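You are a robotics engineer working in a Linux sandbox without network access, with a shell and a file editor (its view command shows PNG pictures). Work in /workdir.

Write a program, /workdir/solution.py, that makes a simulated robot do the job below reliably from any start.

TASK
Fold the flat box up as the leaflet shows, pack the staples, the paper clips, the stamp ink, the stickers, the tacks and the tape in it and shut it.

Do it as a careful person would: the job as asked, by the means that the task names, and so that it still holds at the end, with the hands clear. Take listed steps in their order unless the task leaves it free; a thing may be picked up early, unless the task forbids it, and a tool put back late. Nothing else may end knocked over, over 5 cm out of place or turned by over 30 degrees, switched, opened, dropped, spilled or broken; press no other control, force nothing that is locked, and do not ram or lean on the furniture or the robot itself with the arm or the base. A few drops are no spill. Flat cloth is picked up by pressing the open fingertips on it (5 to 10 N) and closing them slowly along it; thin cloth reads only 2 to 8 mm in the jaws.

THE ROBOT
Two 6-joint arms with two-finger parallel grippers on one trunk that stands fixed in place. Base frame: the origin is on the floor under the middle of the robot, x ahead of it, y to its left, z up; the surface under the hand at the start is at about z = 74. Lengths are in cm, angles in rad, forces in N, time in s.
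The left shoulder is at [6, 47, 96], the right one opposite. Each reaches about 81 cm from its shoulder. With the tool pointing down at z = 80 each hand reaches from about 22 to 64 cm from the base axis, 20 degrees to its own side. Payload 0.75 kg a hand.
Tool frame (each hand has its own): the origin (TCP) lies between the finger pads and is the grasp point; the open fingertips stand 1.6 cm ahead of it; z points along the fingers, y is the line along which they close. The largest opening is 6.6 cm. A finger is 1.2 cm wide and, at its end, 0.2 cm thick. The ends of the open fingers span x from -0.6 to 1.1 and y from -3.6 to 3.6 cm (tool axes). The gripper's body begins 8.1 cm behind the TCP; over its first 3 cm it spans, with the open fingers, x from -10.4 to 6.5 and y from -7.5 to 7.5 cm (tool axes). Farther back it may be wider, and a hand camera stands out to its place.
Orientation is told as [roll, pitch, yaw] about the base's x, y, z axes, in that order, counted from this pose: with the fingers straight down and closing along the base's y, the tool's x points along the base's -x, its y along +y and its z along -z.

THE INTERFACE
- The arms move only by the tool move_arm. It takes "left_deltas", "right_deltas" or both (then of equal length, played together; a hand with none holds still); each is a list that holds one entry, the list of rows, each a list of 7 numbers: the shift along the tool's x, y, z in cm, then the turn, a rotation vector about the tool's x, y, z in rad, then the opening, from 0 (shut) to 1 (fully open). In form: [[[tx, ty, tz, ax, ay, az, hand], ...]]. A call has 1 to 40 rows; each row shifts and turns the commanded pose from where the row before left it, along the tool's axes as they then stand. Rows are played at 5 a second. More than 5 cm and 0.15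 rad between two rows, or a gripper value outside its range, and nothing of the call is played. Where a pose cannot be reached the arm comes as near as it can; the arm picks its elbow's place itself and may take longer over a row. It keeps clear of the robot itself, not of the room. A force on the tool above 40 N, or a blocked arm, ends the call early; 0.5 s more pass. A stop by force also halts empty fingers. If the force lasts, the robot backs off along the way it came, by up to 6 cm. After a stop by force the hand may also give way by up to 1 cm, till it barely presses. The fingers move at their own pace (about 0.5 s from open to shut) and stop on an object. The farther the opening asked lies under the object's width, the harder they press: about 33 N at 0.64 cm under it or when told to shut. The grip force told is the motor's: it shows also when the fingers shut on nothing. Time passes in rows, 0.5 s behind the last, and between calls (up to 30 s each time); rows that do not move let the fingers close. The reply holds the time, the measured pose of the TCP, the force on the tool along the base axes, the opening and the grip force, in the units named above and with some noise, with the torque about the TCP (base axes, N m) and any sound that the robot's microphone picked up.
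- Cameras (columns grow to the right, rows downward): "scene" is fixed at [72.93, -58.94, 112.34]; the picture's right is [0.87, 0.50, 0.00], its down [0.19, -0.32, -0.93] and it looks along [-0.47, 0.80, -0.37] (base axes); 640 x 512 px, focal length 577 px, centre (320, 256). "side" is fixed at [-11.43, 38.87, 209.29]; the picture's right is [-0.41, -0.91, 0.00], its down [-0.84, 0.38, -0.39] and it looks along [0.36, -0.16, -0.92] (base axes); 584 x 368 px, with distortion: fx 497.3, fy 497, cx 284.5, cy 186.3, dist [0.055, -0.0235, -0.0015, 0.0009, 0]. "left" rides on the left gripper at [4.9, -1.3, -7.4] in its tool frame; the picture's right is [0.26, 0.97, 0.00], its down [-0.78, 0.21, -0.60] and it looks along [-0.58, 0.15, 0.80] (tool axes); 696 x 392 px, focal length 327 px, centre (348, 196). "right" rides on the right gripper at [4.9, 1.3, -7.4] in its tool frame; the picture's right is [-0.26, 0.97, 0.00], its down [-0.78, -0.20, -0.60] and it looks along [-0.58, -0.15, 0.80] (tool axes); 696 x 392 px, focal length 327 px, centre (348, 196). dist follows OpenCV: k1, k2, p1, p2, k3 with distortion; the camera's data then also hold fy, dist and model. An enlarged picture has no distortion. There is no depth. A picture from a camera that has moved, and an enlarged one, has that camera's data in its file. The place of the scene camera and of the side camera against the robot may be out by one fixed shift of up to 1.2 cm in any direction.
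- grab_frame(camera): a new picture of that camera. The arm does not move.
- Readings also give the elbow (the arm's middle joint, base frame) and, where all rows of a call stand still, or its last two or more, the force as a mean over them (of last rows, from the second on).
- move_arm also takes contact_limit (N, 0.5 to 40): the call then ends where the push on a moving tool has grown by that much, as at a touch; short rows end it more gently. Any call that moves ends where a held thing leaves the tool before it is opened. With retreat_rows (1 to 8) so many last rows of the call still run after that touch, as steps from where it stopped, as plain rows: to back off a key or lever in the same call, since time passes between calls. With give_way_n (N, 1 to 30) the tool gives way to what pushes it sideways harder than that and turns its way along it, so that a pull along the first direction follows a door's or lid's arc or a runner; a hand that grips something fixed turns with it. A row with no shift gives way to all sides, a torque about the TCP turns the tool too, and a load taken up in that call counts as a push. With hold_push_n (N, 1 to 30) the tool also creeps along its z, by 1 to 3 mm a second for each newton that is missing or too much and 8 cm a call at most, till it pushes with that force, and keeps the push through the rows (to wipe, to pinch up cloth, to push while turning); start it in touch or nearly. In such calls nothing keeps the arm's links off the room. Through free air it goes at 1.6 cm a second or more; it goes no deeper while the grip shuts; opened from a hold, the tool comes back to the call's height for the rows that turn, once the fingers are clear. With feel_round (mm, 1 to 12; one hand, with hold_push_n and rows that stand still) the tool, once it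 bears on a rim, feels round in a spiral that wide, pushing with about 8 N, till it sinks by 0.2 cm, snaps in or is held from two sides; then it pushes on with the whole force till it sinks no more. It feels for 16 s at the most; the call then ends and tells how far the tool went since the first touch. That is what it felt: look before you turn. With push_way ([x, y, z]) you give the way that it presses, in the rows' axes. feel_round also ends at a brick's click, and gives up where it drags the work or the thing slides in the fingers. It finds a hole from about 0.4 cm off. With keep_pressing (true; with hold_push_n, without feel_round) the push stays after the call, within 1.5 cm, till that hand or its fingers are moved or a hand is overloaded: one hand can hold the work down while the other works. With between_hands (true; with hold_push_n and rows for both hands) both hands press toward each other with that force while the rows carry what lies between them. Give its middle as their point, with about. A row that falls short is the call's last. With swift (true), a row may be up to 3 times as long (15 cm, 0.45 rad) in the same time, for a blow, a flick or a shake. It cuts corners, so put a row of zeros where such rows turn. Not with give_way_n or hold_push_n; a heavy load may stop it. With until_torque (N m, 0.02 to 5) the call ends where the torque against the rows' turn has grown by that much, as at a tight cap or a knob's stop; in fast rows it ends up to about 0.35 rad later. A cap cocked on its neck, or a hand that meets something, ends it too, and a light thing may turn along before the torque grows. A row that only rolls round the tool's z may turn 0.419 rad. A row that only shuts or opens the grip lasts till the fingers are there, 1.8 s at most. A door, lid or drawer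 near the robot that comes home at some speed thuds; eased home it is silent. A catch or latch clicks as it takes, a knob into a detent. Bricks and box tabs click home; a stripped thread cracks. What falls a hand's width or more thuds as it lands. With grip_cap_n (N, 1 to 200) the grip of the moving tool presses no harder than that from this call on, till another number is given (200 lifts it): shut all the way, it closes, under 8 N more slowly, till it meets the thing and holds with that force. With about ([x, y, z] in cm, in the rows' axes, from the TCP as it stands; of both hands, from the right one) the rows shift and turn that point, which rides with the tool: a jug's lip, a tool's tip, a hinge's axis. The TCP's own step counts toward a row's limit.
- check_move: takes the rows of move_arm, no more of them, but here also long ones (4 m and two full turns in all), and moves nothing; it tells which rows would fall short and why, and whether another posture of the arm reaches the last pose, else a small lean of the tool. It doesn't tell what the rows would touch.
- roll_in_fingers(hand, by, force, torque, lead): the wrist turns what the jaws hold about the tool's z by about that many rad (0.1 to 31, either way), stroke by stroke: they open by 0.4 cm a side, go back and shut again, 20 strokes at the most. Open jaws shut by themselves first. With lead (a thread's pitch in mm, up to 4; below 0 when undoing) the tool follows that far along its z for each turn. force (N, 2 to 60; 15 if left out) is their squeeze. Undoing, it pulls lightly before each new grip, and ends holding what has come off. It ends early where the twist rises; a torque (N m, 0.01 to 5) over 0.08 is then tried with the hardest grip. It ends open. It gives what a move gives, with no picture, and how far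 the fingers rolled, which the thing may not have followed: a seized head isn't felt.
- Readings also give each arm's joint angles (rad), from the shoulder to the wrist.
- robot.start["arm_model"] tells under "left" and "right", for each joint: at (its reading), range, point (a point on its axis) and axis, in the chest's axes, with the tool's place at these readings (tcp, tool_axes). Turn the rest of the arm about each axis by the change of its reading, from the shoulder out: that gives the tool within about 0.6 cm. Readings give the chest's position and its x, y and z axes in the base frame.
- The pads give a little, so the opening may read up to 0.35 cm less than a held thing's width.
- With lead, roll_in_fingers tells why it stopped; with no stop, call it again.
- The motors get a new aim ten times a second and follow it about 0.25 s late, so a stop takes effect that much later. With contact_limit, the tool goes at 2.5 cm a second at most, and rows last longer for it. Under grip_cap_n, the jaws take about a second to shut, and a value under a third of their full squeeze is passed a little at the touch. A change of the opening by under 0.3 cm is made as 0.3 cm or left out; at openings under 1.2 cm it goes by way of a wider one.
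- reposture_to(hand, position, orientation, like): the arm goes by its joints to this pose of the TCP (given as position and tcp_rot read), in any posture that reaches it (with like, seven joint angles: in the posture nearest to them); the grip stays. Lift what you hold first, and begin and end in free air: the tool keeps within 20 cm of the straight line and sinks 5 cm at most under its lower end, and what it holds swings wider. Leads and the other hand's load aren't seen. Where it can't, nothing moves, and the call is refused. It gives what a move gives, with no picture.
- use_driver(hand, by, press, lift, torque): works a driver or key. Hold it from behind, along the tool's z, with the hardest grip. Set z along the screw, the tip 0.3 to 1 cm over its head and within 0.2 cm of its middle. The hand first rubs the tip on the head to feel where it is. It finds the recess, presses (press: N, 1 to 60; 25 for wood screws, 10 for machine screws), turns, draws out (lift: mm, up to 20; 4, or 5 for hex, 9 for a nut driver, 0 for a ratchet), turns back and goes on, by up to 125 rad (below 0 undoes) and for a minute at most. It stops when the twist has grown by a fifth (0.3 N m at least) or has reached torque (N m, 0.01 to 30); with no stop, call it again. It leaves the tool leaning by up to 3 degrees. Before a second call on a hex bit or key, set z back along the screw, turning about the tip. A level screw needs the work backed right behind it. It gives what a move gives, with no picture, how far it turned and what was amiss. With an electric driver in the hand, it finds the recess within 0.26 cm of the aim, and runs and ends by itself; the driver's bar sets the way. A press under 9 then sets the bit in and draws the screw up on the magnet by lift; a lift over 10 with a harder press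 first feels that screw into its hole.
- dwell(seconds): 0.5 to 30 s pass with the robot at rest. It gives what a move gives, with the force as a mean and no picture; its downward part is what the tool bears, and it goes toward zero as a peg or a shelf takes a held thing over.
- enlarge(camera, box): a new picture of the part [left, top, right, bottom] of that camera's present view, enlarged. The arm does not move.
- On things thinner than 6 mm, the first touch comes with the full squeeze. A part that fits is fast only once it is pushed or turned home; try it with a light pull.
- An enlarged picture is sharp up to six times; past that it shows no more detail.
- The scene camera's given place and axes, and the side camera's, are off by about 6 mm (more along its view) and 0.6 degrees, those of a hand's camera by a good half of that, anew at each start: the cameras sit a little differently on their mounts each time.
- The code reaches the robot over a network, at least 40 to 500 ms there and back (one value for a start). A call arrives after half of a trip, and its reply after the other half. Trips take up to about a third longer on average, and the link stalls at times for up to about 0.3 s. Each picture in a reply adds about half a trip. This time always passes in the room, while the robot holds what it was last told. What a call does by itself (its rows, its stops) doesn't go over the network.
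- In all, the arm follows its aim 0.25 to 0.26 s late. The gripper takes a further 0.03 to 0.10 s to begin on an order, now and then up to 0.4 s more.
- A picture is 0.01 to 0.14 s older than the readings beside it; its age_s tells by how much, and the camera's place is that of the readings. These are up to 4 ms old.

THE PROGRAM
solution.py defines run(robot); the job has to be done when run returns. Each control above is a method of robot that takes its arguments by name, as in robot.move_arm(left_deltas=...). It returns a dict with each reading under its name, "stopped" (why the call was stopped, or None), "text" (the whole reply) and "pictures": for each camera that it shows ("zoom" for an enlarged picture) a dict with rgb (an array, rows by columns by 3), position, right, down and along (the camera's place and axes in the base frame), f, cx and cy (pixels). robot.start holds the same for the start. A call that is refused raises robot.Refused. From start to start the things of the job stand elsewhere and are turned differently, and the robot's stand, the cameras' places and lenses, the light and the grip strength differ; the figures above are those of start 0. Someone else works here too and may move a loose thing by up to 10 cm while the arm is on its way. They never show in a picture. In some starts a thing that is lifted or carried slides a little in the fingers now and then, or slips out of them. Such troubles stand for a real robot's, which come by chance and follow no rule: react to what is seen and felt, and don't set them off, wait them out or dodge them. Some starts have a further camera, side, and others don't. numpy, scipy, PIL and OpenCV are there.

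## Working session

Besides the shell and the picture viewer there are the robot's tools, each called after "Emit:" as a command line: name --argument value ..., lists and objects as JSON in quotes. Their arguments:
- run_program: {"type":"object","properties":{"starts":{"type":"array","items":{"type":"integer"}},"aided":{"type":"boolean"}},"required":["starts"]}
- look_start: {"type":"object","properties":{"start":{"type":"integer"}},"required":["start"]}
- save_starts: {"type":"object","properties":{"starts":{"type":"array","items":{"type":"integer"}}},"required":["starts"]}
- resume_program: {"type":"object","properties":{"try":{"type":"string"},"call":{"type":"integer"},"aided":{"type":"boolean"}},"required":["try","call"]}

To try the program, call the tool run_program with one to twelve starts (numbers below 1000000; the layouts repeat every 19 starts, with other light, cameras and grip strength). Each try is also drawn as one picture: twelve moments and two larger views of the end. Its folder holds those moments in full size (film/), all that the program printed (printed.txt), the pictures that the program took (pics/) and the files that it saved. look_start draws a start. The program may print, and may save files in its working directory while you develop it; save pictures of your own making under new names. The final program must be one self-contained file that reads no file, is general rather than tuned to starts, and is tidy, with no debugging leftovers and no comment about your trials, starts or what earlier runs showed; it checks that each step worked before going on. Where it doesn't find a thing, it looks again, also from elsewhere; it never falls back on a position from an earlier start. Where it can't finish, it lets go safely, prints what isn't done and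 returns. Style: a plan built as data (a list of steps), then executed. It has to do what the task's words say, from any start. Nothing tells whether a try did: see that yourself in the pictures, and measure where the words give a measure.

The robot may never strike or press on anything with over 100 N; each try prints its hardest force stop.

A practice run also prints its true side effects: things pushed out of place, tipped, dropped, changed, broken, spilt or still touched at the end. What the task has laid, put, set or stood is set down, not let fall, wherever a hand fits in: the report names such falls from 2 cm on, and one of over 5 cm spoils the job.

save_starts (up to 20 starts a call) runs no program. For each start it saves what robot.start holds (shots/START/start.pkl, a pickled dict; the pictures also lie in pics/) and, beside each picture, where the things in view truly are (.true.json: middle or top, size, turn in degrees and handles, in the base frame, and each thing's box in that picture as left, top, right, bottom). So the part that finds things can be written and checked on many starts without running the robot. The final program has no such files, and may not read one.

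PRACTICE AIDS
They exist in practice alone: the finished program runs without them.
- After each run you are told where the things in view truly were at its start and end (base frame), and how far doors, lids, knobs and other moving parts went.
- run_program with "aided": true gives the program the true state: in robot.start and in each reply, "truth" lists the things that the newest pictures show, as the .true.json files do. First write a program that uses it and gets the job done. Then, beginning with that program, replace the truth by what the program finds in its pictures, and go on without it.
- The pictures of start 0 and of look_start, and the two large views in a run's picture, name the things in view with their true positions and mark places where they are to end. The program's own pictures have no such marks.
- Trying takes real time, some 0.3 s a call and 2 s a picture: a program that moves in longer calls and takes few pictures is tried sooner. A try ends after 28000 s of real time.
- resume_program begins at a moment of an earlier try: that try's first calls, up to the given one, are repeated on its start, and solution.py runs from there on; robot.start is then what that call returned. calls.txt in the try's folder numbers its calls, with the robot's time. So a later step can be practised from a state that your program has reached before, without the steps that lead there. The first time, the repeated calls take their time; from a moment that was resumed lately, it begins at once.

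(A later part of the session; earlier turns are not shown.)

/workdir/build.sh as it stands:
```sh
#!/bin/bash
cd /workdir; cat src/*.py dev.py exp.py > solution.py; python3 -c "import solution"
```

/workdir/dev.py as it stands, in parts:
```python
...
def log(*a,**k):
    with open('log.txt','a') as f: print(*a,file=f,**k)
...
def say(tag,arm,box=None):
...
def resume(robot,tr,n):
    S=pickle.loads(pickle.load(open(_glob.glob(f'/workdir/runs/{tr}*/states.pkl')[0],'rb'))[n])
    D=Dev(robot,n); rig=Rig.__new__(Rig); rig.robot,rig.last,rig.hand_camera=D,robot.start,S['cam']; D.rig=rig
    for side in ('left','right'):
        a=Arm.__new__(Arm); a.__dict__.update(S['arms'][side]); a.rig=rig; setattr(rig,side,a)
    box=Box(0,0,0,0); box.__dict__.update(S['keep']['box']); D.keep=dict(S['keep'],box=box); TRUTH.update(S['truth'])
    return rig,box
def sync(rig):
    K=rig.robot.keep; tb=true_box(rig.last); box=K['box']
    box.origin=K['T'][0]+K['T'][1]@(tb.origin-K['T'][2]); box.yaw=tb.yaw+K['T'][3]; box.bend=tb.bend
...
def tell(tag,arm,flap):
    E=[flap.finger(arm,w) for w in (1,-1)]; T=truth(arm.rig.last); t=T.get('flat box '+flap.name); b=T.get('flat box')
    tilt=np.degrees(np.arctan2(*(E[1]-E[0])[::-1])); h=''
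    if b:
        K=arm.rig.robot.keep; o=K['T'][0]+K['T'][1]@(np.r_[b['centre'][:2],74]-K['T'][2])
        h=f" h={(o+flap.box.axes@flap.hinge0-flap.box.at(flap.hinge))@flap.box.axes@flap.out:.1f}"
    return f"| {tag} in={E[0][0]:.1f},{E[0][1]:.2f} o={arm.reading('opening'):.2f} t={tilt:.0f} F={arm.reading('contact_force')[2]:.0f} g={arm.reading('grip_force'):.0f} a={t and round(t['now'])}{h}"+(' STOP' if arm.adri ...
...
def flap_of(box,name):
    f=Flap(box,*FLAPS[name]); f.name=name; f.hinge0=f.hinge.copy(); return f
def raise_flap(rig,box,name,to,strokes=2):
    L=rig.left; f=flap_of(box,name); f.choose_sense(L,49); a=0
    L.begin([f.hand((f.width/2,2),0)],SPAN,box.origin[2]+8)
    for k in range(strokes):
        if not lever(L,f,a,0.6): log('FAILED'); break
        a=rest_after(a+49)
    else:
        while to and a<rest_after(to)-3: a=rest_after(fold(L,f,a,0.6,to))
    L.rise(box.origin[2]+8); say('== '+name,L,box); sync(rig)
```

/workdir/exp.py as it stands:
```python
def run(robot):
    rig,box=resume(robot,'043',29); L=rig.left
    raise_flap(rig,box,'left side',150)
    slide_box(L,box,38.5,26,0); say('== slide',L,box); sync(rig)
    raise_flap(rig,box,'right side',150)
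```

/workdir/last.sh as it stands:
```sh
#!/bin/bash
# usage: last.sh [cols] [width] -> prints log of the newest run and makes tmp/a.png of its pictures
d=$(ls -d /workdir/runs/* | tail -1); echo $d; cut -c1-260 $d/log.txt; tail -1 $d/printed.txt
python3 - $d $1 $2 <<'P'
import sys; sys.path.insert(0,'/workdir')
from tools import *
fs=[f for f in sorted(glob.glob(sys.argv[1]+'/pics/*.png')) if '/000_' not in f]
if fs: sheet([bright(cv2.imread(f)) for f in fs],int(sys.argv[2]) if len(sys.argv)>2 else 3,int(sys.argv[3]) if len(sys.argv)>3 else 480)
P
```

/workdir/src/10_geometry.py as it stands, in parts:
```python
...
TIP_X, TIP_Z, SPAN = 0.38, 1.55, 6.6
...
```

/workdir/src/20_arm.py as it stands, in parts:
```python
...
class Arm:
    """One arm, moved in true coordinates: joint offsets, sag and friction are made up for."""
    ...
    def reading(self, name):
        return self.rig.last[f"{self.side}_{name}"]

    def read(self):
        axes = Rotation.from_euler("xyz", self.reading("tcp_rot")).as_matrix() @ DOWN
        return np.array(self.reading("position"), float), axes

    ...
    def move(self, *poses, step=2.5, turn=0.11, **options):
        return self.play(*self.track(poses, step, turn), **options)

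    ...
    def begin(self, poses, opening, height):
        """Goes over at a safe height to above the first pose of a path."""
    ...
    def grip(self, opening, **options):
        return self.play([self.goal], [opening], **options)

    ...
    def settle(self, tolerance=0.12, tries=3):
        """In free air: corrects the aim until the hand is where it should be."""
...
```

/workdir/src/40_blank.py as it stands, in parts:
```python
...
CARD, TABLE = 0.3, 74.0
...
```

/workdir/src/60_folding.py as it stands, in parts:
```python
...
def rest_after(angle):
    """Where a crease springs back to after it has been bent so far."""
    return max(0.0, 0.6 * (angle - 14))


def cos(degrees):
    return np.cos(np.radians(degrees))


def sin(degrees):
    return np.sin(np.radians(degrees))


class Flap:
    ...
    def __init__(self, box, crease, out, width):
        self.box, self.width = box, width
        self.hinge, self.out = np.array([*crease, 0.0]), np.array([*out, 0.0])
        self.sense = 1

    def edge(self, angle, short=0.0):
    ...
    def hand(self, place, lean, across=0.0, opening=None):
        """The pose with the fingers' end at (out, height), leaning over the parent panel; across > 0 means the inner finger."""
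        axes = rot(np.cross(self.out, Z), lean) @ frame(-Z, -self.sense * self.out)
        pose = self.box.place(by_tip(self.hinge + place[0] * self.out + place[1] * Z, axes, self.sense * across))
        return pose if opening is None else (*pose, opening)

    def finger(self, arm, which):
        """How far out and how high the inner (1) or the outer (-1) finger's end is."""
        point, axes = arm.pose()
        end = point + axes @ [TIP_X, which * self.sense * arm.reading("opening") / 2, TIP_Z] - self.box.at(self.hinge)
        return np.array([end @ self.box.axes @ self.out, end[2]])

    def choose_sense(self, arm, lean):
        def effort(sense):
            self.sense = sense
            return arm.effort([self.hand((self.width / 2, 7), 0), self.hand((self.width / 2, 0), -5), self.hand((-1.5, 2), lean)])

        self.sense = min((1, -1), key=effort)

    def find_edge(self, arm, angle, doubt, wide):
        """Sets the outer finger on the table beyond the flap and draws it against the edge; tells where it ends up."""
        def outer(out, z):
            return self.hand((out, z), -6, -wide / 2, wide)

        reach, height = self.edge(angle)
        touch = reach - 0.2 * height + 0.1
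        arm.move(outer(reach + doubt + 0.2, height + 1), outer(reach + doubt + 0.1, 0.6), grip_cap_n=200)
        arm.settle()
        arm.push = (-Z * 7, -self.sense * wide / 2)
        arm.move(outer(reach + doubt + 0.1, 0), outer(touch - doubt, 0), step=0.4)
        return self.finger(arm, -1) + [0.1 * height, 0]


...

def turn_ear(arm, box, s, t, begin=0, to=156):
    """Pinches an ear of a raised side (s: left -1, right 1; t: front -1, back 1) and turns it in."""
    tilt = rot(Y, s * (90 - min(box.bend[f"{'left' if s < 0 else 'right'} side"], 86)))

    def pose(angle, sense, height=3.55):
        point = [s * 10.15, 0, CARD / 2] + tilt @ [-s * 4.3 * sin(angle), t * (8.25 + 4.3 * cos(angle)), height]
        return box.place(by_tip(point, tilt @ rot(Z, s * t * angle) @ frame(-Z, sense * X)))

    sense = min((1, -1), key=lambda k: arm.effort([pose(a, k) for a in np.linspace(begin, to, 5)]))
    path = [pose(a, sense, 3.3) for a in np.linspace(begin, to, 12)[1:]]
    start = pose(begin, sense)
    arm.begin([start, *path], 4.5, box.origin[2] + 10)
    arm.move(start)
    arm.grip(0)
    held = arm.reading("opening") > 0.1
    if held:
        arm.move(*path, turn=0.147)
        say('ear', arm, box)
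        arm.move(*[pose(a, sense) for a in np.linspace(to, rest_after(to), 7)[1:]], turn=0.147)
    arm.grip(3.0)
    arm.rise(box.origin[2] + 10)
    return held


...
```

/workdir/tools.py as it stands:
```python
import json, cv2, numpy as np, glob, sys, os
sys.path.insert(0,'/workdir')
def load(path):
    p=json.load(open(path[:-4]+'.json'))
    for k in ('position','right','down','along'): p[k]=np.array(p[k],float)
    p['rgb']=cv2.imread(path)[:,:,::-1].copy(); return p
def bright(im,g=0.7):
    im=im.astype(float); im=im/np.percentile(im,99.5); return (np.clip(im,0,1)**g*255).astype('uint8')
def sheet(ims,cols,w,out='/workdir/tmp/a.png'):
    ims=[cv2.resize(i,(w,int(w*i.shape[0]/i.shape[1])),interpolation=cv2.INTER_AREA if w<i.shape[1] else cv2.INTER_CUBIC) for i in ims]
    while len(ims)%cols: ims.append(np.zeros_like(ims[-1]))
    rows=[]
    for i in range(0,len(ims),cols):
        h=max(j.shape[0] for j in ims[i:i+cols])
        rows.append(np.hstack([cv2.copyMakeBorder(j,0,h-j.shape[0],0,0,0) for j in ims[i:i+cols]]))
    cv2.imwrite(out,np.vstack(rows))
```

```bash
cd /workdir; python3 - <<'P'
s=open('src/60_folding.py').read()
i=s.index('    def find_edge'); j=s.index('def turn_ear')
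new='''    def straddle(self, arm, angle, doubt):
        """Comes down astride the flap and pins its parent; a raised flap is first drawn in by its edge. Tells where the pin is."""
        reach, height = self.edge(angle)
        beside = reach - 0.1 * height if angle else reach + (SPAN - reach) * 0.4
        if angle:
            arm.move(*[self.hand((reach + doubt + 0.3, z), -2, -SPAN / 2, SPAN) for z in (height + 1, 1.0)], grip_cap_n=200)
            self.hinge -= self.out * doubt
        pin = np.array([beside - SPAN, CARD])
        arm.move(self.hand(pin + [0, 0.6], -2, SPAN / 2, SPAN), step=1.5 if angle else 2.5, grip_cap_n=200)
        arm.settle()
        arm.push = (-Z * 16, self.sense * SPAN / 3)
        arm.move(self.hand(pin, -2, SPAN / 2), step=0.3)
        log(tell('press', arm, self), end=' ')
        return np.array([pin[0], np.clip(self.finger(arm, 1)[1], 0, 0.6)])


def lever(arm, flap, angle, doubt, lean=49):
    """One finger holds the parent panel down while the other levers the flap up by its edge; tells whether it held."""
    pin = flap.straddle(arm, angle, doubt)
    least = flap.edge(angle)[0] - 1.2
    arm.grip(least, grip_cap_n=9)
    log(tell('shut', arm, flap), end=' ')
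    gap, pin[0] = arm.reading("opening"), flap.finger(arm, 1)[0]
    held = gap > least + 0.5
    if held:
        arm.push = (-Z * 18, flap.sense * gap / 2)
        arm.move(*[flap.hand(pin, share * (lean + 2) - 2, gap / 2 - 0.3 * share) for share in np.linspace(0, 1, 9)[1:]], turn=0.147)
        log(tell('tilt', arm, flap))
        gap, pin[0] = arm.reading("opening"), flap.finger(arm, 1)[0]
        held = arm.reading("grip_force") > 3 and gap > least + 0.3
    arm.push = Arm.push
    if held:
        eased = min(gap + 1.0, SPAN)
        arm.move(flap.hand(pin, lean, gap / 2, gap), flap.hand(pin + [0, 0.3], lean, eased / 2, eased), turn=0.147, grip_cap_n=200)
        flap.hinge += flap.out * (pin[0] + (gap - flap.width * cos(angle) + 0.3) / cos(lean))
    arm.move(flap.hand(pin + [1.0, 2.5], lean / 2 * held, SPAN / 2, SPAN), turn=0.147, grip_cap_n=200)
    return held


def fold(arm, flap, angle, doubt, to):
    """One finger holds the parent panel down while the other folds a raised flap over and lets it come back; tells how far."""
    pin, height = flap.straddle(arm, angle, doubt), flap.edge(angle)[1]

    def between(a):
        edge, face = flap.edge(a) - pin, flap.edge(a, 1.6) - pin
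        early = np.degrees(np.arctan2(edge[1], edge[0]) - np.arcsin(min(height * (1 - (a - angle) / 150) / np.linalg.norm(edge), 1)))
        lean = np.clip(np.degrees(np.arctan2(face[1], face[0])), 0, 50)
        lean = np.clip(early, 0, lean) if a < 115 else lean
        across, up = np.array([cos(lean), sin(lean)]), np.array([-sin(lean), cos(lean)])
        points = np.array([flap.edge(a, short) - pin for short in np.linspace(0, flap.width, 40)])
        points = points[points @ up > -0.05]
        gap = min(np.max(points @ across - 0.1 * points @ up) - 0.1, SPAN)
        return flap.hand(pin, lean, gap / 2, gap), edge @ across

    arc = []
    for a in np.linspace(angle, to, int((to - angle) / 9) + 2)[1:]:
        pose, room = between(a)
        if room < 0.35:
            break
        arc.append(pose)
        reached = a
    arm.push = (-Z * 20, flap.sense * 2.0)
    arm.move(*arc, turn=0.147, step=1.0)
    log(tell(f'over {reached:.0f}', arm, flap), end=' ')
    arm.push = (-Z * 12, flap.sense * 2.0)
    arm.move(*[between(a)[0] for a in np.linspace(reached, rest_after(reached) - 8, 6)[1:]], turn=0.147, step=1.0)
    log(tell('back', arm, flap))
    arm.push = Arm.push
    arm.move(flap.hand((flap.edge(rest_after(reached))[0] - 0.8, 3), 5, 0, SPAN), flap.hand((0, 7), 0), turn=0.147)
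    return reached


'''
open('src/60_folding.py','w').write(s[:i]+new+s[j:])
P
./build.sh
```

```text
(no output)
```

Emit:
resume_program --try "043_start11" --call 29 --aided true

```text
start 11: the program crashed; ended at 93 s after 14 calls; force stops 0; side effects: none; picture: runs/047_start11/film.png
truly, at the start (base frame, cm): flat box middle [42.7, 23.6, 74.1], turned -3.0 degrees; staples middle [33.3, -20.1, 75.3], turned -22.0 degrees; flat box inside top [42.7, 23.8, 74.3], turned -3.0 degrees; paper clips middle [41.3, -23.9, 75.4], turned -29.0 degrees; stamp ink middle [36.6, -13.1, 75.7], turned -23.0 degrees; stickers middle [44.6, -16.8, 75.3], turned -27.0 degrees; tacks middle [39.9, -6.0, 75.4], turned -20.0 degrees; tape middle [47.9, -9.7, 75.3], turned -28.0 degrees; grey goods tray middle [40.6, -14.9, 74.6], turned -25.0 degrees; flat box left front ear middle [29.3, 13.0, 74.1], turned to -0.0 degrees (shut 90.0, open 0.0); flat box inner wall middle [41.8, 6.4, 74.1], turned to -0.0 degrees (shut 90.0, open 0.0); flat box wall top middle [41.9, 9.3, 74.1], turned to -0.0 degrees (shut 90.0, open 0.0); flat box front wall middle [42.1, 12.3, 74.1], turned to -0.0 degrees (shut 90.0, open 0.0); flat box left side middle [29.9, 24.3, 74.1], turned to 0.0 degrees (shut 90.0, open 0.0); flat box right front ear middle [54.9, 11.7, 74.1], turned to -0.0 degrees (shut 90.0, open 0.0); flat box left back ear middle [30.5, 35.5, 74.1], turned to 0.0 degrees (shut 90.0, open 0.0)
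truly, at the end (base frame, cm): flat box middle [44.2, 23.5, 74.1], turned -3.0 degrees; staples middle [33.3, -20.1, 75.3], turned -22.0 degrees; flat box inside top [44.2, 23.7, 74.3], turned -3.0 degrees; paper clips middle [41.3, -23.9, 75.4], turned -29.0 degrees; stamp ink middle [36.6, -13.1, 75.7], turned -23.0 degrees; stickers middle [44.6, -16.8, 75.3], turned -27.0 degrees; tacks middle [39.9, -6.0, 75.4], turned -20.0 degrees; tape middle [47.9, -9.7, 75.3], turned -28.0 degrees; flat box left side middle [32.1, 24.1, 76.0], turned to 42.5 degrees (shut 90.0, open 0.0); flat box left front ear middle [31.6, 12.9, 75.9], turned to 0.0 degrees (shut 90.0, open 0.0); flat box left back ear middle [32.6, 35.3, 75.9], turned to 0.1 degrees (shut 90.0, open 0.0); flat box front wall middle [43.7, 12.2, 74.2], turned to 0.1 degrees (shut 90.0, open 0.0); flat box back wall middle [44.7, 34.9, 74.2], turned to 0.0 degrees (shut 90.0, open 0.0); flat box wall top middle [43.5, 9.2, 74.2], turned to -0.0 degrees (shut 90.0, open 0.0); flat box inner wall middle [43.4, 6.3, 74.2], turned to -0.0 degrees (shut 90.0, open 0.0); flat box left lid wing middle [33.5, 46.5, 74.2], turned to 0.0 degrees (shut 90.0, open 0.0)
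truly, parts that move: flat box left front ear turns from 90 (shut) to 0 (open) degrees: -0 at the start, -0 to -0 on the way, 0 at the end; flat box inner wall turns from 90 (shut) to 0 (open) degrees: -0 at the start, -0 to -0 on the way, -0 at the end; flat box wall top turns from 90 (shut) to 0 (open) degrees: -0 at the start, -0 to -0 on the way, -0 at the end; flat box front wall turns from 90 (shut) to 0 (open) degrees: -0 at the start, -0 to 0.1 on the way, 0.1 at the end; flat box left side turns from 90 (shut) to 0 (open) degrees: 0 at the start, 0 to 87.1 on the way, 42.5 at the end; flat box right front ear turns from 90 (shut) to 0 (open) degrees: -0 at the start, -0 to -0 on the way, -0 at the end; flat box left back ear turns from 90 (shut) to 0 (open) degrees: 0 at the start, 0 to 0.1 on the way, 0.1 at the end; flat box left lid wing turns from 90 (shut) to 0 (open) degrees: 0 at the start, 0 to 0 on the way, 0 at the end
Traceback (most recent call last):
  File "solution.py", line 814, in run
    slide_box(L,box,38.5,26,0); say('== slide',L,box); sync(rig)
    ~~~~~~~~~^^^^^^^^^^^^^^^^^
  File "solution.py", line 682, in slide_box
    way = min(((s, sense) for s in (1, -1) for sense in (1, -1) if box.bend["left side" if s < 0 else "right side"] > 60), key=lambda k: arm.effort([pose(0, *k), pose(1, *k)]))
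ValueError: min() iterable argument is empty
```

```bash
cd /workdir; ./last.sh 4 400 | cut -c1-260
```

```text
/workdir/runs/047_start11
| press in=-0.5,0.32 o=6.55 t=-2 F=25 g=0 a=0 h=0.0 | shut in=-0.3,0.31 o=5.51 t=-2 F=21 g=7 a=0 h=0.1 | tilt in=-0.0,0.53 o=4.96 t=50 F=28 g=6 a=52 h=0.1
| press in=-1.5,0.33 o=6.51 t=-2 F=26 g=0 a=22 h=0.2 | shut in=-1.6,0.37 o=6.36 t=-2 F=22 g=8 a=22 h=0.2 | tilt in=-1.3,0.58 o=4.70 t=49 F=20 g=2 a=87 h=0.2
FAILED
#43 == left side t=93 l tip=[-10.17  -0.08   7.4 ] miss=[ 0.1 -0.2  0.5] F=[ 1  1 -1] o=6.59/0 box=44.2,23.5,-3,0 LS=42
ValueError: min() iterable argument is empty
```

```bash
cd /workdir; python3 - <<'P'
s=open('src/60_folding.py').read()
i=s.index('def lever('); j=s.index('def fold(')
new='''def lever(arm, flap, angle, doubt, lean=49):
    """One finger holds the parent panel down while the other levers the flap up by its edge; tells how far, or None."""
    pin = flap.straddle(arm, angle, doubt)
    reach, height = flap.edge(angle)
    least = reach - 1.2
    arm.grip(least, grip_cap_n=9)
    gap, reached = arm.reading("opening"), None
    if gap > least + 0.5:
        flap.hinge += flap.out * (flap.finger(arm, -1)[0] - reach + 0.1 * height + 0.1)
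        log(tell('shut', arm, flap), end=' ')
        pin[0] = flap.finger(arm, 1)[0]
        arm.push = (-Z * 16, flap.sense * gap / 2)
        arm.move(*[flap.hand(pin, share * (lean + 2) - 2, gap / 2 - 0.3 * share) for share in np.linspace(0, 1, 9)[1:]], turn=0.147)
        gap, pin[0] = arm.reading("opening"), flap.finger(arm, 1)[0]
        if gap > least + 0.3 or angle:
            reached = lean + (np.degrees(np.arccos(np.clip((gap + 0.5 + pin[0] * cos(lean)) / flap.width, 0, 0.9))) if angle else 2)
        log(tell(f'tilt {reached and round(reached)}', arm, flap))
        arm.push, eased = Arm.push, min(gap + 1.0, SPAN)
        arm.move(flap.hand(pin, lean, gap / 2, gap), flap.hand(pin + [0, 0.3], lean, eased / 2, eased), turn=0.147, grip_cap_n=200)
    arm.push = Arm.push
    arm.move(flap.hand(pin + [1.0, 2.5], 20 if reached else 0, SPAN / 2, SPAN), turn=0.147, grip_cap_n=200)
    return reached


'''
open('src/60_folding.py','w').write(s[:i]+new+s[j:])
s=open('dev.py').read()
s=s.replace("""        if not lever(L,f,a,0.6): log('FAILED'); break
        a=rest_after(a+49)""","""        a=lever(L,f,a,0.5)
        if a is None: log('FAILED'); break
        a=rest_after(a)""").replace("fold(L,f,a,0.6,to)","fold(L,f,a,0.5,to)")
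open('dev.py','w').write(s)
P
./build.sh
```

```text
(no output)
```

Emit:
resume_program --try "043_start11" --call 29 --aided true

```text
start 11: the program ran to its end; ended at 142 s after 43 calls; force stops 0; side effects: none; picture: runs/048_start11/film.png
truly, at the start (base frame, cm): flat box middle [42.7, 23.6, 74.1], turned -3.0 degrees; staples middle [33.3, -20.1, 75.3], turned -22.0 degrees; flat box inside top [42.7, 23.8, 74.3], turned -3.0 degrees; paper clips middle [41.3, -23.9, 75.4], turned -29.0 degrees; stamp ink middle [36.6, -13.1, 75.7], turned -23.0 degrees; stickers middle [44.6, -16.8, 75.3], turned -27.0 degrees; tacks middle [39.9, -6.0, 75.4], turned -20.0 degrees; tape middle [47.9, -9.7, 75.3], turned -28.0 degrees; grey goods tray middle [40.6, -14.9, 74.6], turned -25.0 degrees; flat box left front ear middle [29.3, 13.0, 74.1], turned to -0.0 degrees (shut 90.0, open 0.0); flat box inner wall middle [41.8, 6.4, 74.1], turned to -0.0 degrees (shut 90.0, open 0.0); flat box wall top middle [41.9, 9.3, 74.1], turned to -0.0 degrees (shut 90.0, open 0.0); flat box front wall middle [42.1, 12.3, 74.1], turned to -0.0 degrees (shut 90.0, open 0.0); flat box left side middle [29.9, 24.3, 74.1], turned to 0.0 degrees (shut 90.0, open 0.0); flat box right front ear middle [54.9, 11.7, 74.1], turned to -0.0 degrees (shut 90.0, open 0.0); flat box left back ear middle [30.5, 35.5, 74.1], turned to 0.0 degrees (shut 90.0, open 0.0)
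truly, at the end (base frame, cm): flat box middle [38.4, 26.0, 74.1], turned 1.0 degrees; staples middle [33.3, -20.1, 75.3], turned -22.0 degrees; flat box inside top [38.4, 26.2, 74.3], turned 1.0 degrees; paper clips middle [41.3, -23.9, 75.4], turned -29.0 degrees; stamp ink middle [36.6, -13.1, 75.7], turned -23.0 degrees; stickers middle [44.6, -16.8, 75.3], turned -27.0 degrees; tacks middle [39.9, -6.0, 75.4], turned -20.0 degrees; tape middle [47.9, -9.7, 75.3], turned -28.0 degrees; flat box right side middle [51.2, 26.1, 74.3], turned to 2.8 degrees (shut 90.0, open 0.0); flat box right front ear middle [51.3, 14.9, 74.3], turned to 0.3 degrees (shut 90.0, open 0.0); flat box right back ear middle [51.1, 37.4, 74.3], turned to 0.2 degrees (shut 90.0, open 0.0); flat box front wall middle [38.5, 14.7, 74.2], turned to 0.1 degrees (shut 90.0, open 0.0); flat box leaflet middle [70.3, 33.3, 87.3], turned -93.0 degrees; flat box back wall middle [38.3, 37.4, 74.1], turned to 0.0 degrees (shut 90.0, open 0.0); flat box wall top middle [38.6, 11.7, 74.2], turned to -0.0 degrees (shut 90.0, open 0.0); flat box inner wall middle [38.6, 8.8, 74.2], turned to -0.0 degrees (shut 90.0, open 0.0)
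truly, parts that move: flat box left front ear turns from 90 (shut) to 0 (open) degrees: -0 at the start, -15.5 to -0 on the way, -0.2 at the end; flat box inner wall turns from 90 (shut) to 0 (open) degrees: -0 at the start, -0 to -0 on the way, -0 at the end; flat box wall top turns from 90 (shut) to 0 (open) degrees: -0 at the start, -0 to -0 on the way, -0 at the end; flat box front wall turns from 90 (shut) to 0 (open) degrees: -0 at the start, -0 to 0.4 on the way, 0.1 at the end; flat box left side turns from 90 (shut) to 0 (open) degrees: 0 at the start, 0 to 142 on the way, 73.9 at the end; flat box right front ear turns from 90 (shut) to 0 (open) degrees: -0 at the start, -0 to 0.3 on the way, 0.3 at the end; flat box left back ear turns from 90 (shut) to 0 (open) degrees: 0 at the start, -15.4 to 0.1 on the way, -0.2 at the end; flat box left lid wing turns from 90 (shut) to 0 (open) degrees: 0 at the start, 0 to 0 on the way, 0 at the end
```

```bash
cd /workdir; ./last.sh 4 400 | cut -c1-260
```

```text
/workdir/runs/048_start11
| press in=-0.4,0.32 o=6.55 t=-1 F=26 g=0 a=0 h=0.0 | shut in=-0.3,0.31 o=5.51 t=-2 F=21 g=8 a=0 h=0.1 | tilt 51 in=-0.0,0.52 o=4.96 t=50 F=24 g=10 a=51 h=0.1
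| press in=-1.3,0.34 o=6.55 t=-2 F=26 g=0 a=22 h=-0.3 | shut in=-0.9,0.31 o=5.62 t=-2 F=23 g=9 a=22 h=0.1 | tilt 81 in=-0.8,0.50 o=4.51 t=49 F=24 g=4 a=83 h=0.1
| press in=-2.5,0.37 o=6.55 t=-2 F=27 g=0 a=40 h=-0.2 | over 150 in=-2.3,0.41 o=1.33 t=51 F=27 g=5 a=142 h=0.1 | back in=-3.0,0.46 o=5.62 t=22 F=8 g=0 a=74 h=-0.6
#54 == left side t=110 l tip=[-8.83  0.16  7.02] miss=[-0.1  0.2  0. ] F=[ 2 -2 -1] o=6.59/0 box=44.7,23.0,-2,0 LS=74
#61 == slide t=120 l tip=[-10.18  -0.08   8.41] miss=[ 0.  -0.1 -0. ] F=[ 0  1 -1] o=3.00/0 box=38.5,26.0,0,0 
| press in=-0.9,0.44 o=6.47 t=-3 F=22 g=0 a=0 h=0.0 | shut in=-0.9,0.41 o=6.18 t=-2 F=22 g=7 a=0 h=-0.1 | tilt None in=-1.1,0.61 o=4.03 t=48 F=16 g=0 a=3 h=-0.4
FAILED
#72 == right side t=142 l tip=[13.35  0.08  6.15] miss=[-0.3  0.1 -0.3] F=[ 0  0 -2] o=6.59/0 box=38.4,26.0,1,0 RS=3
```

```bash
cd /workdir; python3 - <<'P'
s=open('src/60_folding.py').read()
s=s.replace('''        arm.push = (-Z * 16, self.sense * SPAN / 3)
        arm.move(self.hand(pin, -2, SPAN / 2), step=0.3)
''','''        arm.push = (-Z * self.press, self.sense * SPAN / 3)
        arm.move(self.hand(pin, -2.5, SPAN / 2), step=0.3)
        self.press = np.clip(self.press + 0.8 * (26 - arm.reading("contact_force")[2]), 12, 24)
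''')
s=s.replace("        self.sense = 1\n","        self.sense, self.press = 1, 16\n")
s=s.replace('''    arm.grip(least, grip_cap_n=9)''','''    arm.grip(least, grip_cap_n=7)''')
s=s.replace('''        arm.push = (-Z * 16, flap.sense * gap / 2)
        arm.move(*[flap.hand(pin, share * (lean + 2) - 2, gap / 2 - 0.3 * share) for share in np.linspace(0, 1, 9)[1:]], turn=0.147)''','''        arm.push = (-Z * flap.press, flap.sense * gap / 2)
        arm.move(*[flap.hand(pin, share * (lean + 2.5) - 2.5, gap / 2 - 0.3 * share) for share in np.linspace(0, 1, 15)[1:] ** 1.2], turn=0.147)''')
s=s.replace("arm.push = (-Z * 20, flap.sense * 2.0)","arm.push = (-Z * (flap.press + 3), flap.sense * 2.0)")
s=s.replace("gap = min(np.max(points @ across - 0.1 * points @ up) - 0.1, SPAN)","gap = min(np.max(points @ across - 0.1 * points @ up) - 0.2, SPAN)")
s=s.replace('''    arm.begin([start, *path], 4.5, box.origin[2] + 10)
    arm.move(start)
    arm.grip(0)
    held = arm.reading("opening") > 0.1
    if held:
        arm.move(*path, turn=0.147)
''','''    arm.begin([start, *path], 4.5, box.origin[2] + 10)
    arm.move(start)
    arm.grip(0)
    held = arm.reading("opening") > 0.1
    if held:
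        arm.push = (-Z * 8, 0.0)
        arm.move(*path, turn=0.147)
''').replace('''        arm.move(*[pose(a, sense) for a in np.linspace(to, rest_after(to), 7)[1:]], turn=0.147)
''','''        arm.push = Arm.push
        arm.move(*[pose(a, sense) for a in np.linspace(to, rest_after(to), 7)[1:]], turn=0.147)
''')
open('src/60_folding.py','w').write(s)
s=open('dev.py').read()
s=s.replace("""def raise_flap(rig,box,name,to,strokes=2):
    L=rig.left; f=flap_of(box,name); f.choose_sense(L,49); a=0
""","""def raise_flap(rig,box,name,to,strokes=2):
  for attempt in range(3):
    L=rig.left; f=flap_of(box,name); f.choose_sense(L,49); a=0
""").replace("say('== '+name,L,box); sync(rig)\n","say('== '+name,L,box); sync(rig)\n    if a is not None: break\n")
open('dev.py','w').write(s)
P
cat > exp.py <<'E'
def run(robot):
    rig,box=resume(robot,'048',61); L=rig.left; sync(rig)
    raise_flap(rig,box,'right side',154)
    for s,t in ((1,-1),(-1,-1),(1,1),(-1,1)):
        ok=turn_ear(L,box,s,t,-2,159); say(f'== ear {ok}',L,box); sync(rig)
    raise_flap(rig,box,'inner wall',0,1)
E
./build.sh
```

```text
(no output)
```

Emit:
resume_program --try "048_start11" --call 61 --aided true

```text
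start 11: the program ran to its end; ended at 336 s after 101 calls; force stops 0; side effects: none; picture: runs/049_start11/film.png
truly, at the start (base frame, cm): flat box middle [42.7, 23.6, 74.1], turned -3.0 degrees; staples middle [33.3, -20.1, 75.3], turned -22.0 degrees; flat box inside top [42.7, 23.8, 74.3], turned -3.0 degrees; paper clips middle [41.3, -23.9, 75.4], turned -29.0 degrees; stamp ink middle [36.6, -13.1, 75.7], turned -23.0 degrees; stickers middle [44.6, -16.8, 75.3], turned -27.0 degrees; tacks middle [39.9, -6.0, 75.4], turned -20.0 degrees; tape middle [47.9, -9.7, 75.3], turned -28.0 degrees; grey goods tray middle [40.6, -14.9, 74.6], turned -25.0 degrees; flat box left front ear middle [29.3, 13.0, 74.1], turned to -0.0 degrees (shut 90.0, open 0.0); flat box inner wall middle [41.8, 6.4, 74.1], turned to -0.0 degrees (shut 90.0, open 0.0); flat box wall top middle [41.9, 9.3, 74.1], turned to -0.0 degrees (shut 90.0, open 0.0); flat box front wall middle [42.1, 12.3, 74.1], turned to -0.0 degrees (shut 90.0, open 0.0); flat box left side middle [29.9, 24.3, 74.1], turned to 0.0 degrees (shut 90.0, open 0.0); flat box right front ear middle [54.9, 11.7, 74.1], turned to -0.0 degrees (shut 90.0, open 0.0); flat box left back ear middle [30.5, 35.5, 74.1], turned to 0.0 degrees (shut 90.0, open 0.0)
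truly, at the end (base frame, cm): flat box middle [35.9, 26.9, 74.2], turned -2.0 degrees; staples middle [33.3, -20.1, 75.3], turned -22.0 degrees; flat box inside top [35.9, 27.1, 74.3], turned -2.0 degrees; paper clips middle [41.3, -23.9, 75.4], turned -29.0 degrees; stamp ink middle [36.6, -13.1, 75.7], turned -23.0 degrees; stickers middle [44.6, -16.8, 75.3], turned -27.0 degrees; tacks middle [39.9, -6.0, 75.4], turned -20.0 degrees; tape middle [47.9, -9.7, 75.3], turned -28.0 degrees; flat box inner wall middle [35.4, 9.7, 74.2], turned to -0.7 degrees (shut 90.0, open 0.0); flat box wall top middle [35.5, 12.6, 74.2], turned to 1.0 degrees (shut 90.0, open 0.0); flat box front wall middle [35.6, 15.6, 74.2], turned to -0.2 degrees (shut 90.0, open 0.0); flat box right front ear middle [44.0, 17.9, 77.7], turned to 80.8 degrees (shut 90.0, open 0.0); flat box left front ear middle [24.6, 16.0, 76.7], turned to -0.3 degrees (shut 90.0, open 0.0); flat box right side middle [47.0, 26.6, 76.7], turned to 69.8 degrees (shut 90.0, open 0.0); flat box left side middle [25.0, 27.2, 76.7], turned to 73.1 degrees (shut 90.0, open 0.0); grey goods tray middle [40.6, -14.9, 74.6], turned -25.0 degrees
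truly, parts that move: flat box left front ear turns from 90 (shut) to 0 (open) degrees: -0 at the start, -15.5 to -0 on the way, -0.3 at the end; flat box inner wall turns from 90 (shut) to 0 (open) degrees: -0 at the start, -1.2 to -0 on the way, -0.7 at the end; flat box wall top turns from 90 (shut) to 0 (open) degrees: -0 at the start, -0 to 2 on the way, 1 at the end; flat box front wall turns from 90 (shut) to 0 (open) degrees: -0 at the start, -1.7 to 0.4 on the way, -0.2 at the end; flat box left side turns from 90 (shut) to 0 (open) degrees: 0 at the start, 0 to 142 on the way, 73.1 at the end; flat box right front ear turns from 90 (shut) to 0 (open) degrees: -0 at the start, -3.1 to 156 on the way, 80.8 at the end; flat box left back ear turns from 90 (shut) to 0 (open) degrees: 0 at the start, -15.4 to 0.1 on the way, -0.2 at the end; flat box left lid wing turns from 90 (shut) to 0 (open) degrees: 0 at the start, 0 to 0.2 on the way, 0.2 at the end
```

```bash
cd /workdir; ./last.sh 4 400 | cut -c1-260
```

```text
/workdir/runs/049_start11
| press in=-0.9,0.46 o=6.51 t=-2 F=20 g=0 a=0 h=0.1 | shut in=-0.8,0.46 o=6.07 t=-2 F=21 g=4 a=0 h=-0.2 | tilt None in=-1.0,0.63 o=3.92 t=47 F=18 g=0 a=3 h=-0.4
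FAILED
#72 == right side t=143 l tip=[13.79  0.28  6.23] miss=[-0.1  0.3 -0.2] F=[ 0 -1 -1] o=6.36/0 box=38.6,26.0,1,0 RS=3
| press in=-0.8,0.52 o=6.47 t=-3 F=22 g=0 a=3 h=0.0 | shut in=-0.7,0.44 o=5.92 t=-2 F=21 g=6 a=3 h=-0.0 | tilt None in=-0.7,0.62 o=4.25 t=48 F=18 g=0 a=10 h=-0.6
FAILED
#83 == right side t=165 l tip=[14.07 -0.3   6.27] miss=[-0.  -0.3 -0.2] F=[ 1  0 -2] o=6.59/0 box=38.3,25.9,1,0 RS=10
| press in=-0.7,0.48 o=6.51 t=-3 F=21 g=0 a=10 h=0.0 | shut in=0.0,0.51 o=5.25 t=-3 F=20 g=9 a=10 h=-0.0 | tilt 51 in=0.0,0.59 o=4.88 t=49 F=26 g=8 a=60 h=-0.2
| press in=-1.9,0.44 o=6.59 t=-2 F=24 g=0 a=26 h=-0.0 | shut in=-1.7,0.48 o=6.40 t=-2 F=26 g=6 a=27 h=0.1 | tilt 105 in=-2.0,0.67 o=3.74 t=47 F=16 g=0 a=105 h=-0.2
| press in=-3.8,0.40 o=6.51 t=-3 F=22 g=0 a=52 h=-2.0 | over 154 in=-3.6,0.48 o=1.29 t=50 F=24 g=0 a=135 h=-2.0 | back in=-3.9,0.49 o=5.55 t=11 F=17 g=0 a=71 h=-2.2
#109 == right side t=218 l tip=[9.6  0.34 7.01] miss=[0.2 0.3 0. ] F=[-1 -1 -1] o=6.55/0 box=35.1,26.3,-1,0 RS=71 RFE=-1 RBE=-1
#114 ear t=234 l tip=[ 9.78 -4.48  3.92] miss=[-0.  -0.2  0.1] F=[-3 -2 12] o=0.18/33 box=35.2,26.8,-2,0 RFE=156 LS=73
#117 == ear True t=239 l tip=[ 7.53 -8.32  8.64] miss=[ 0.3  0.2 -0. ] F=[-1  0 -2] o=3.00/0 box=35.3,26.9,-2,0 RFE=81
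#122 == ear False t=248 l tip=[-10.83 -12.64   8.79] miss=[ 0.2 -0.1  0.3] F=[-1  0 -1] o=3.00/0 box=35.3,26.9,-2,0 
#127 ear t=260 l tip=[9.83 3.93 4.02] miss=[-0.  -0.3  0.2] F=[-2 -2  9] o=0.18/33 box=35.8,26.5,0,0 RBE=157
#130 == ear True t=266 l tip=[7.56 8.84 8.75] miss=[0.2 0.4 0.1] F=[ 0  0 -2] o=3.00/0 box=36.2,26.9,-1,0 RBE=81 RS=70
#135 == ear False t=274 l tip=[-11.1   12.67   8.73] miss=[0.1 0.1 0.2] F=[ 0  0 -1] o=3.00/0 box=36.2,26.9,-1,0 
| press in=-1.0,0.34 o=6.55 t=-3 F=20 g=0 a=0 h=0.1 | shut in=-1.0,0.33 o=6.10 t=-3 F=20 g=6 a=0 h=-0.1 | tilt None in=-1.2,0.41 o=3.89 t=48 F=17 g=0 a=-1 h=-0.3
FAILED
#145 == inner wall t=297 l tip=[ -0.17 -18.04   6.36] miss=[-0.2  0.1 -0.1] F=[ 0  0 -2] o=6.59/0 box=35.9,26.8,0,0 WT=2
| press in=-1.0,0.36 o=6.59 t=-3 F=20 g=1 a=0 h=0.0 | shut in=-1.3,0.35 o=6.33 t=-3 F=20 g=5 a=0 h=-0.2 | tilt None in=-1.2,0.53 o=3.77 t=48 F=16 g=0 a=-1 h=-0.5
FAILED
#153 == inner wall t=315 l tip=[ -0.08 -18.18   6.33] miss=[-0.1 -0.  -0.1] F=[ 0  1 -2] o=6.33/0 box=35.9,26.9,-1,0 IW=-1
| press in=-1.1,0.38 o=6.47 t=-3 F=20 g=0 a=-1 h=0.0 | shut in=-0.7,0.34 o=5.74 t=-3 F=18 g=6 a=-1 h=-0.1 | tilt None in=-0.6,0.53 o=3.89 t=48 F=19 g=0 a=-1 h=-0.3
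FAILED
#162 == inner wall t=336 l tip=[  0.   -18.83   6.6 ] miss=[-0.  -0.1  0.2] F=[ 0  0 -1] o=6.59/0 box=35.9,26.9,-2,0 WT=1
```

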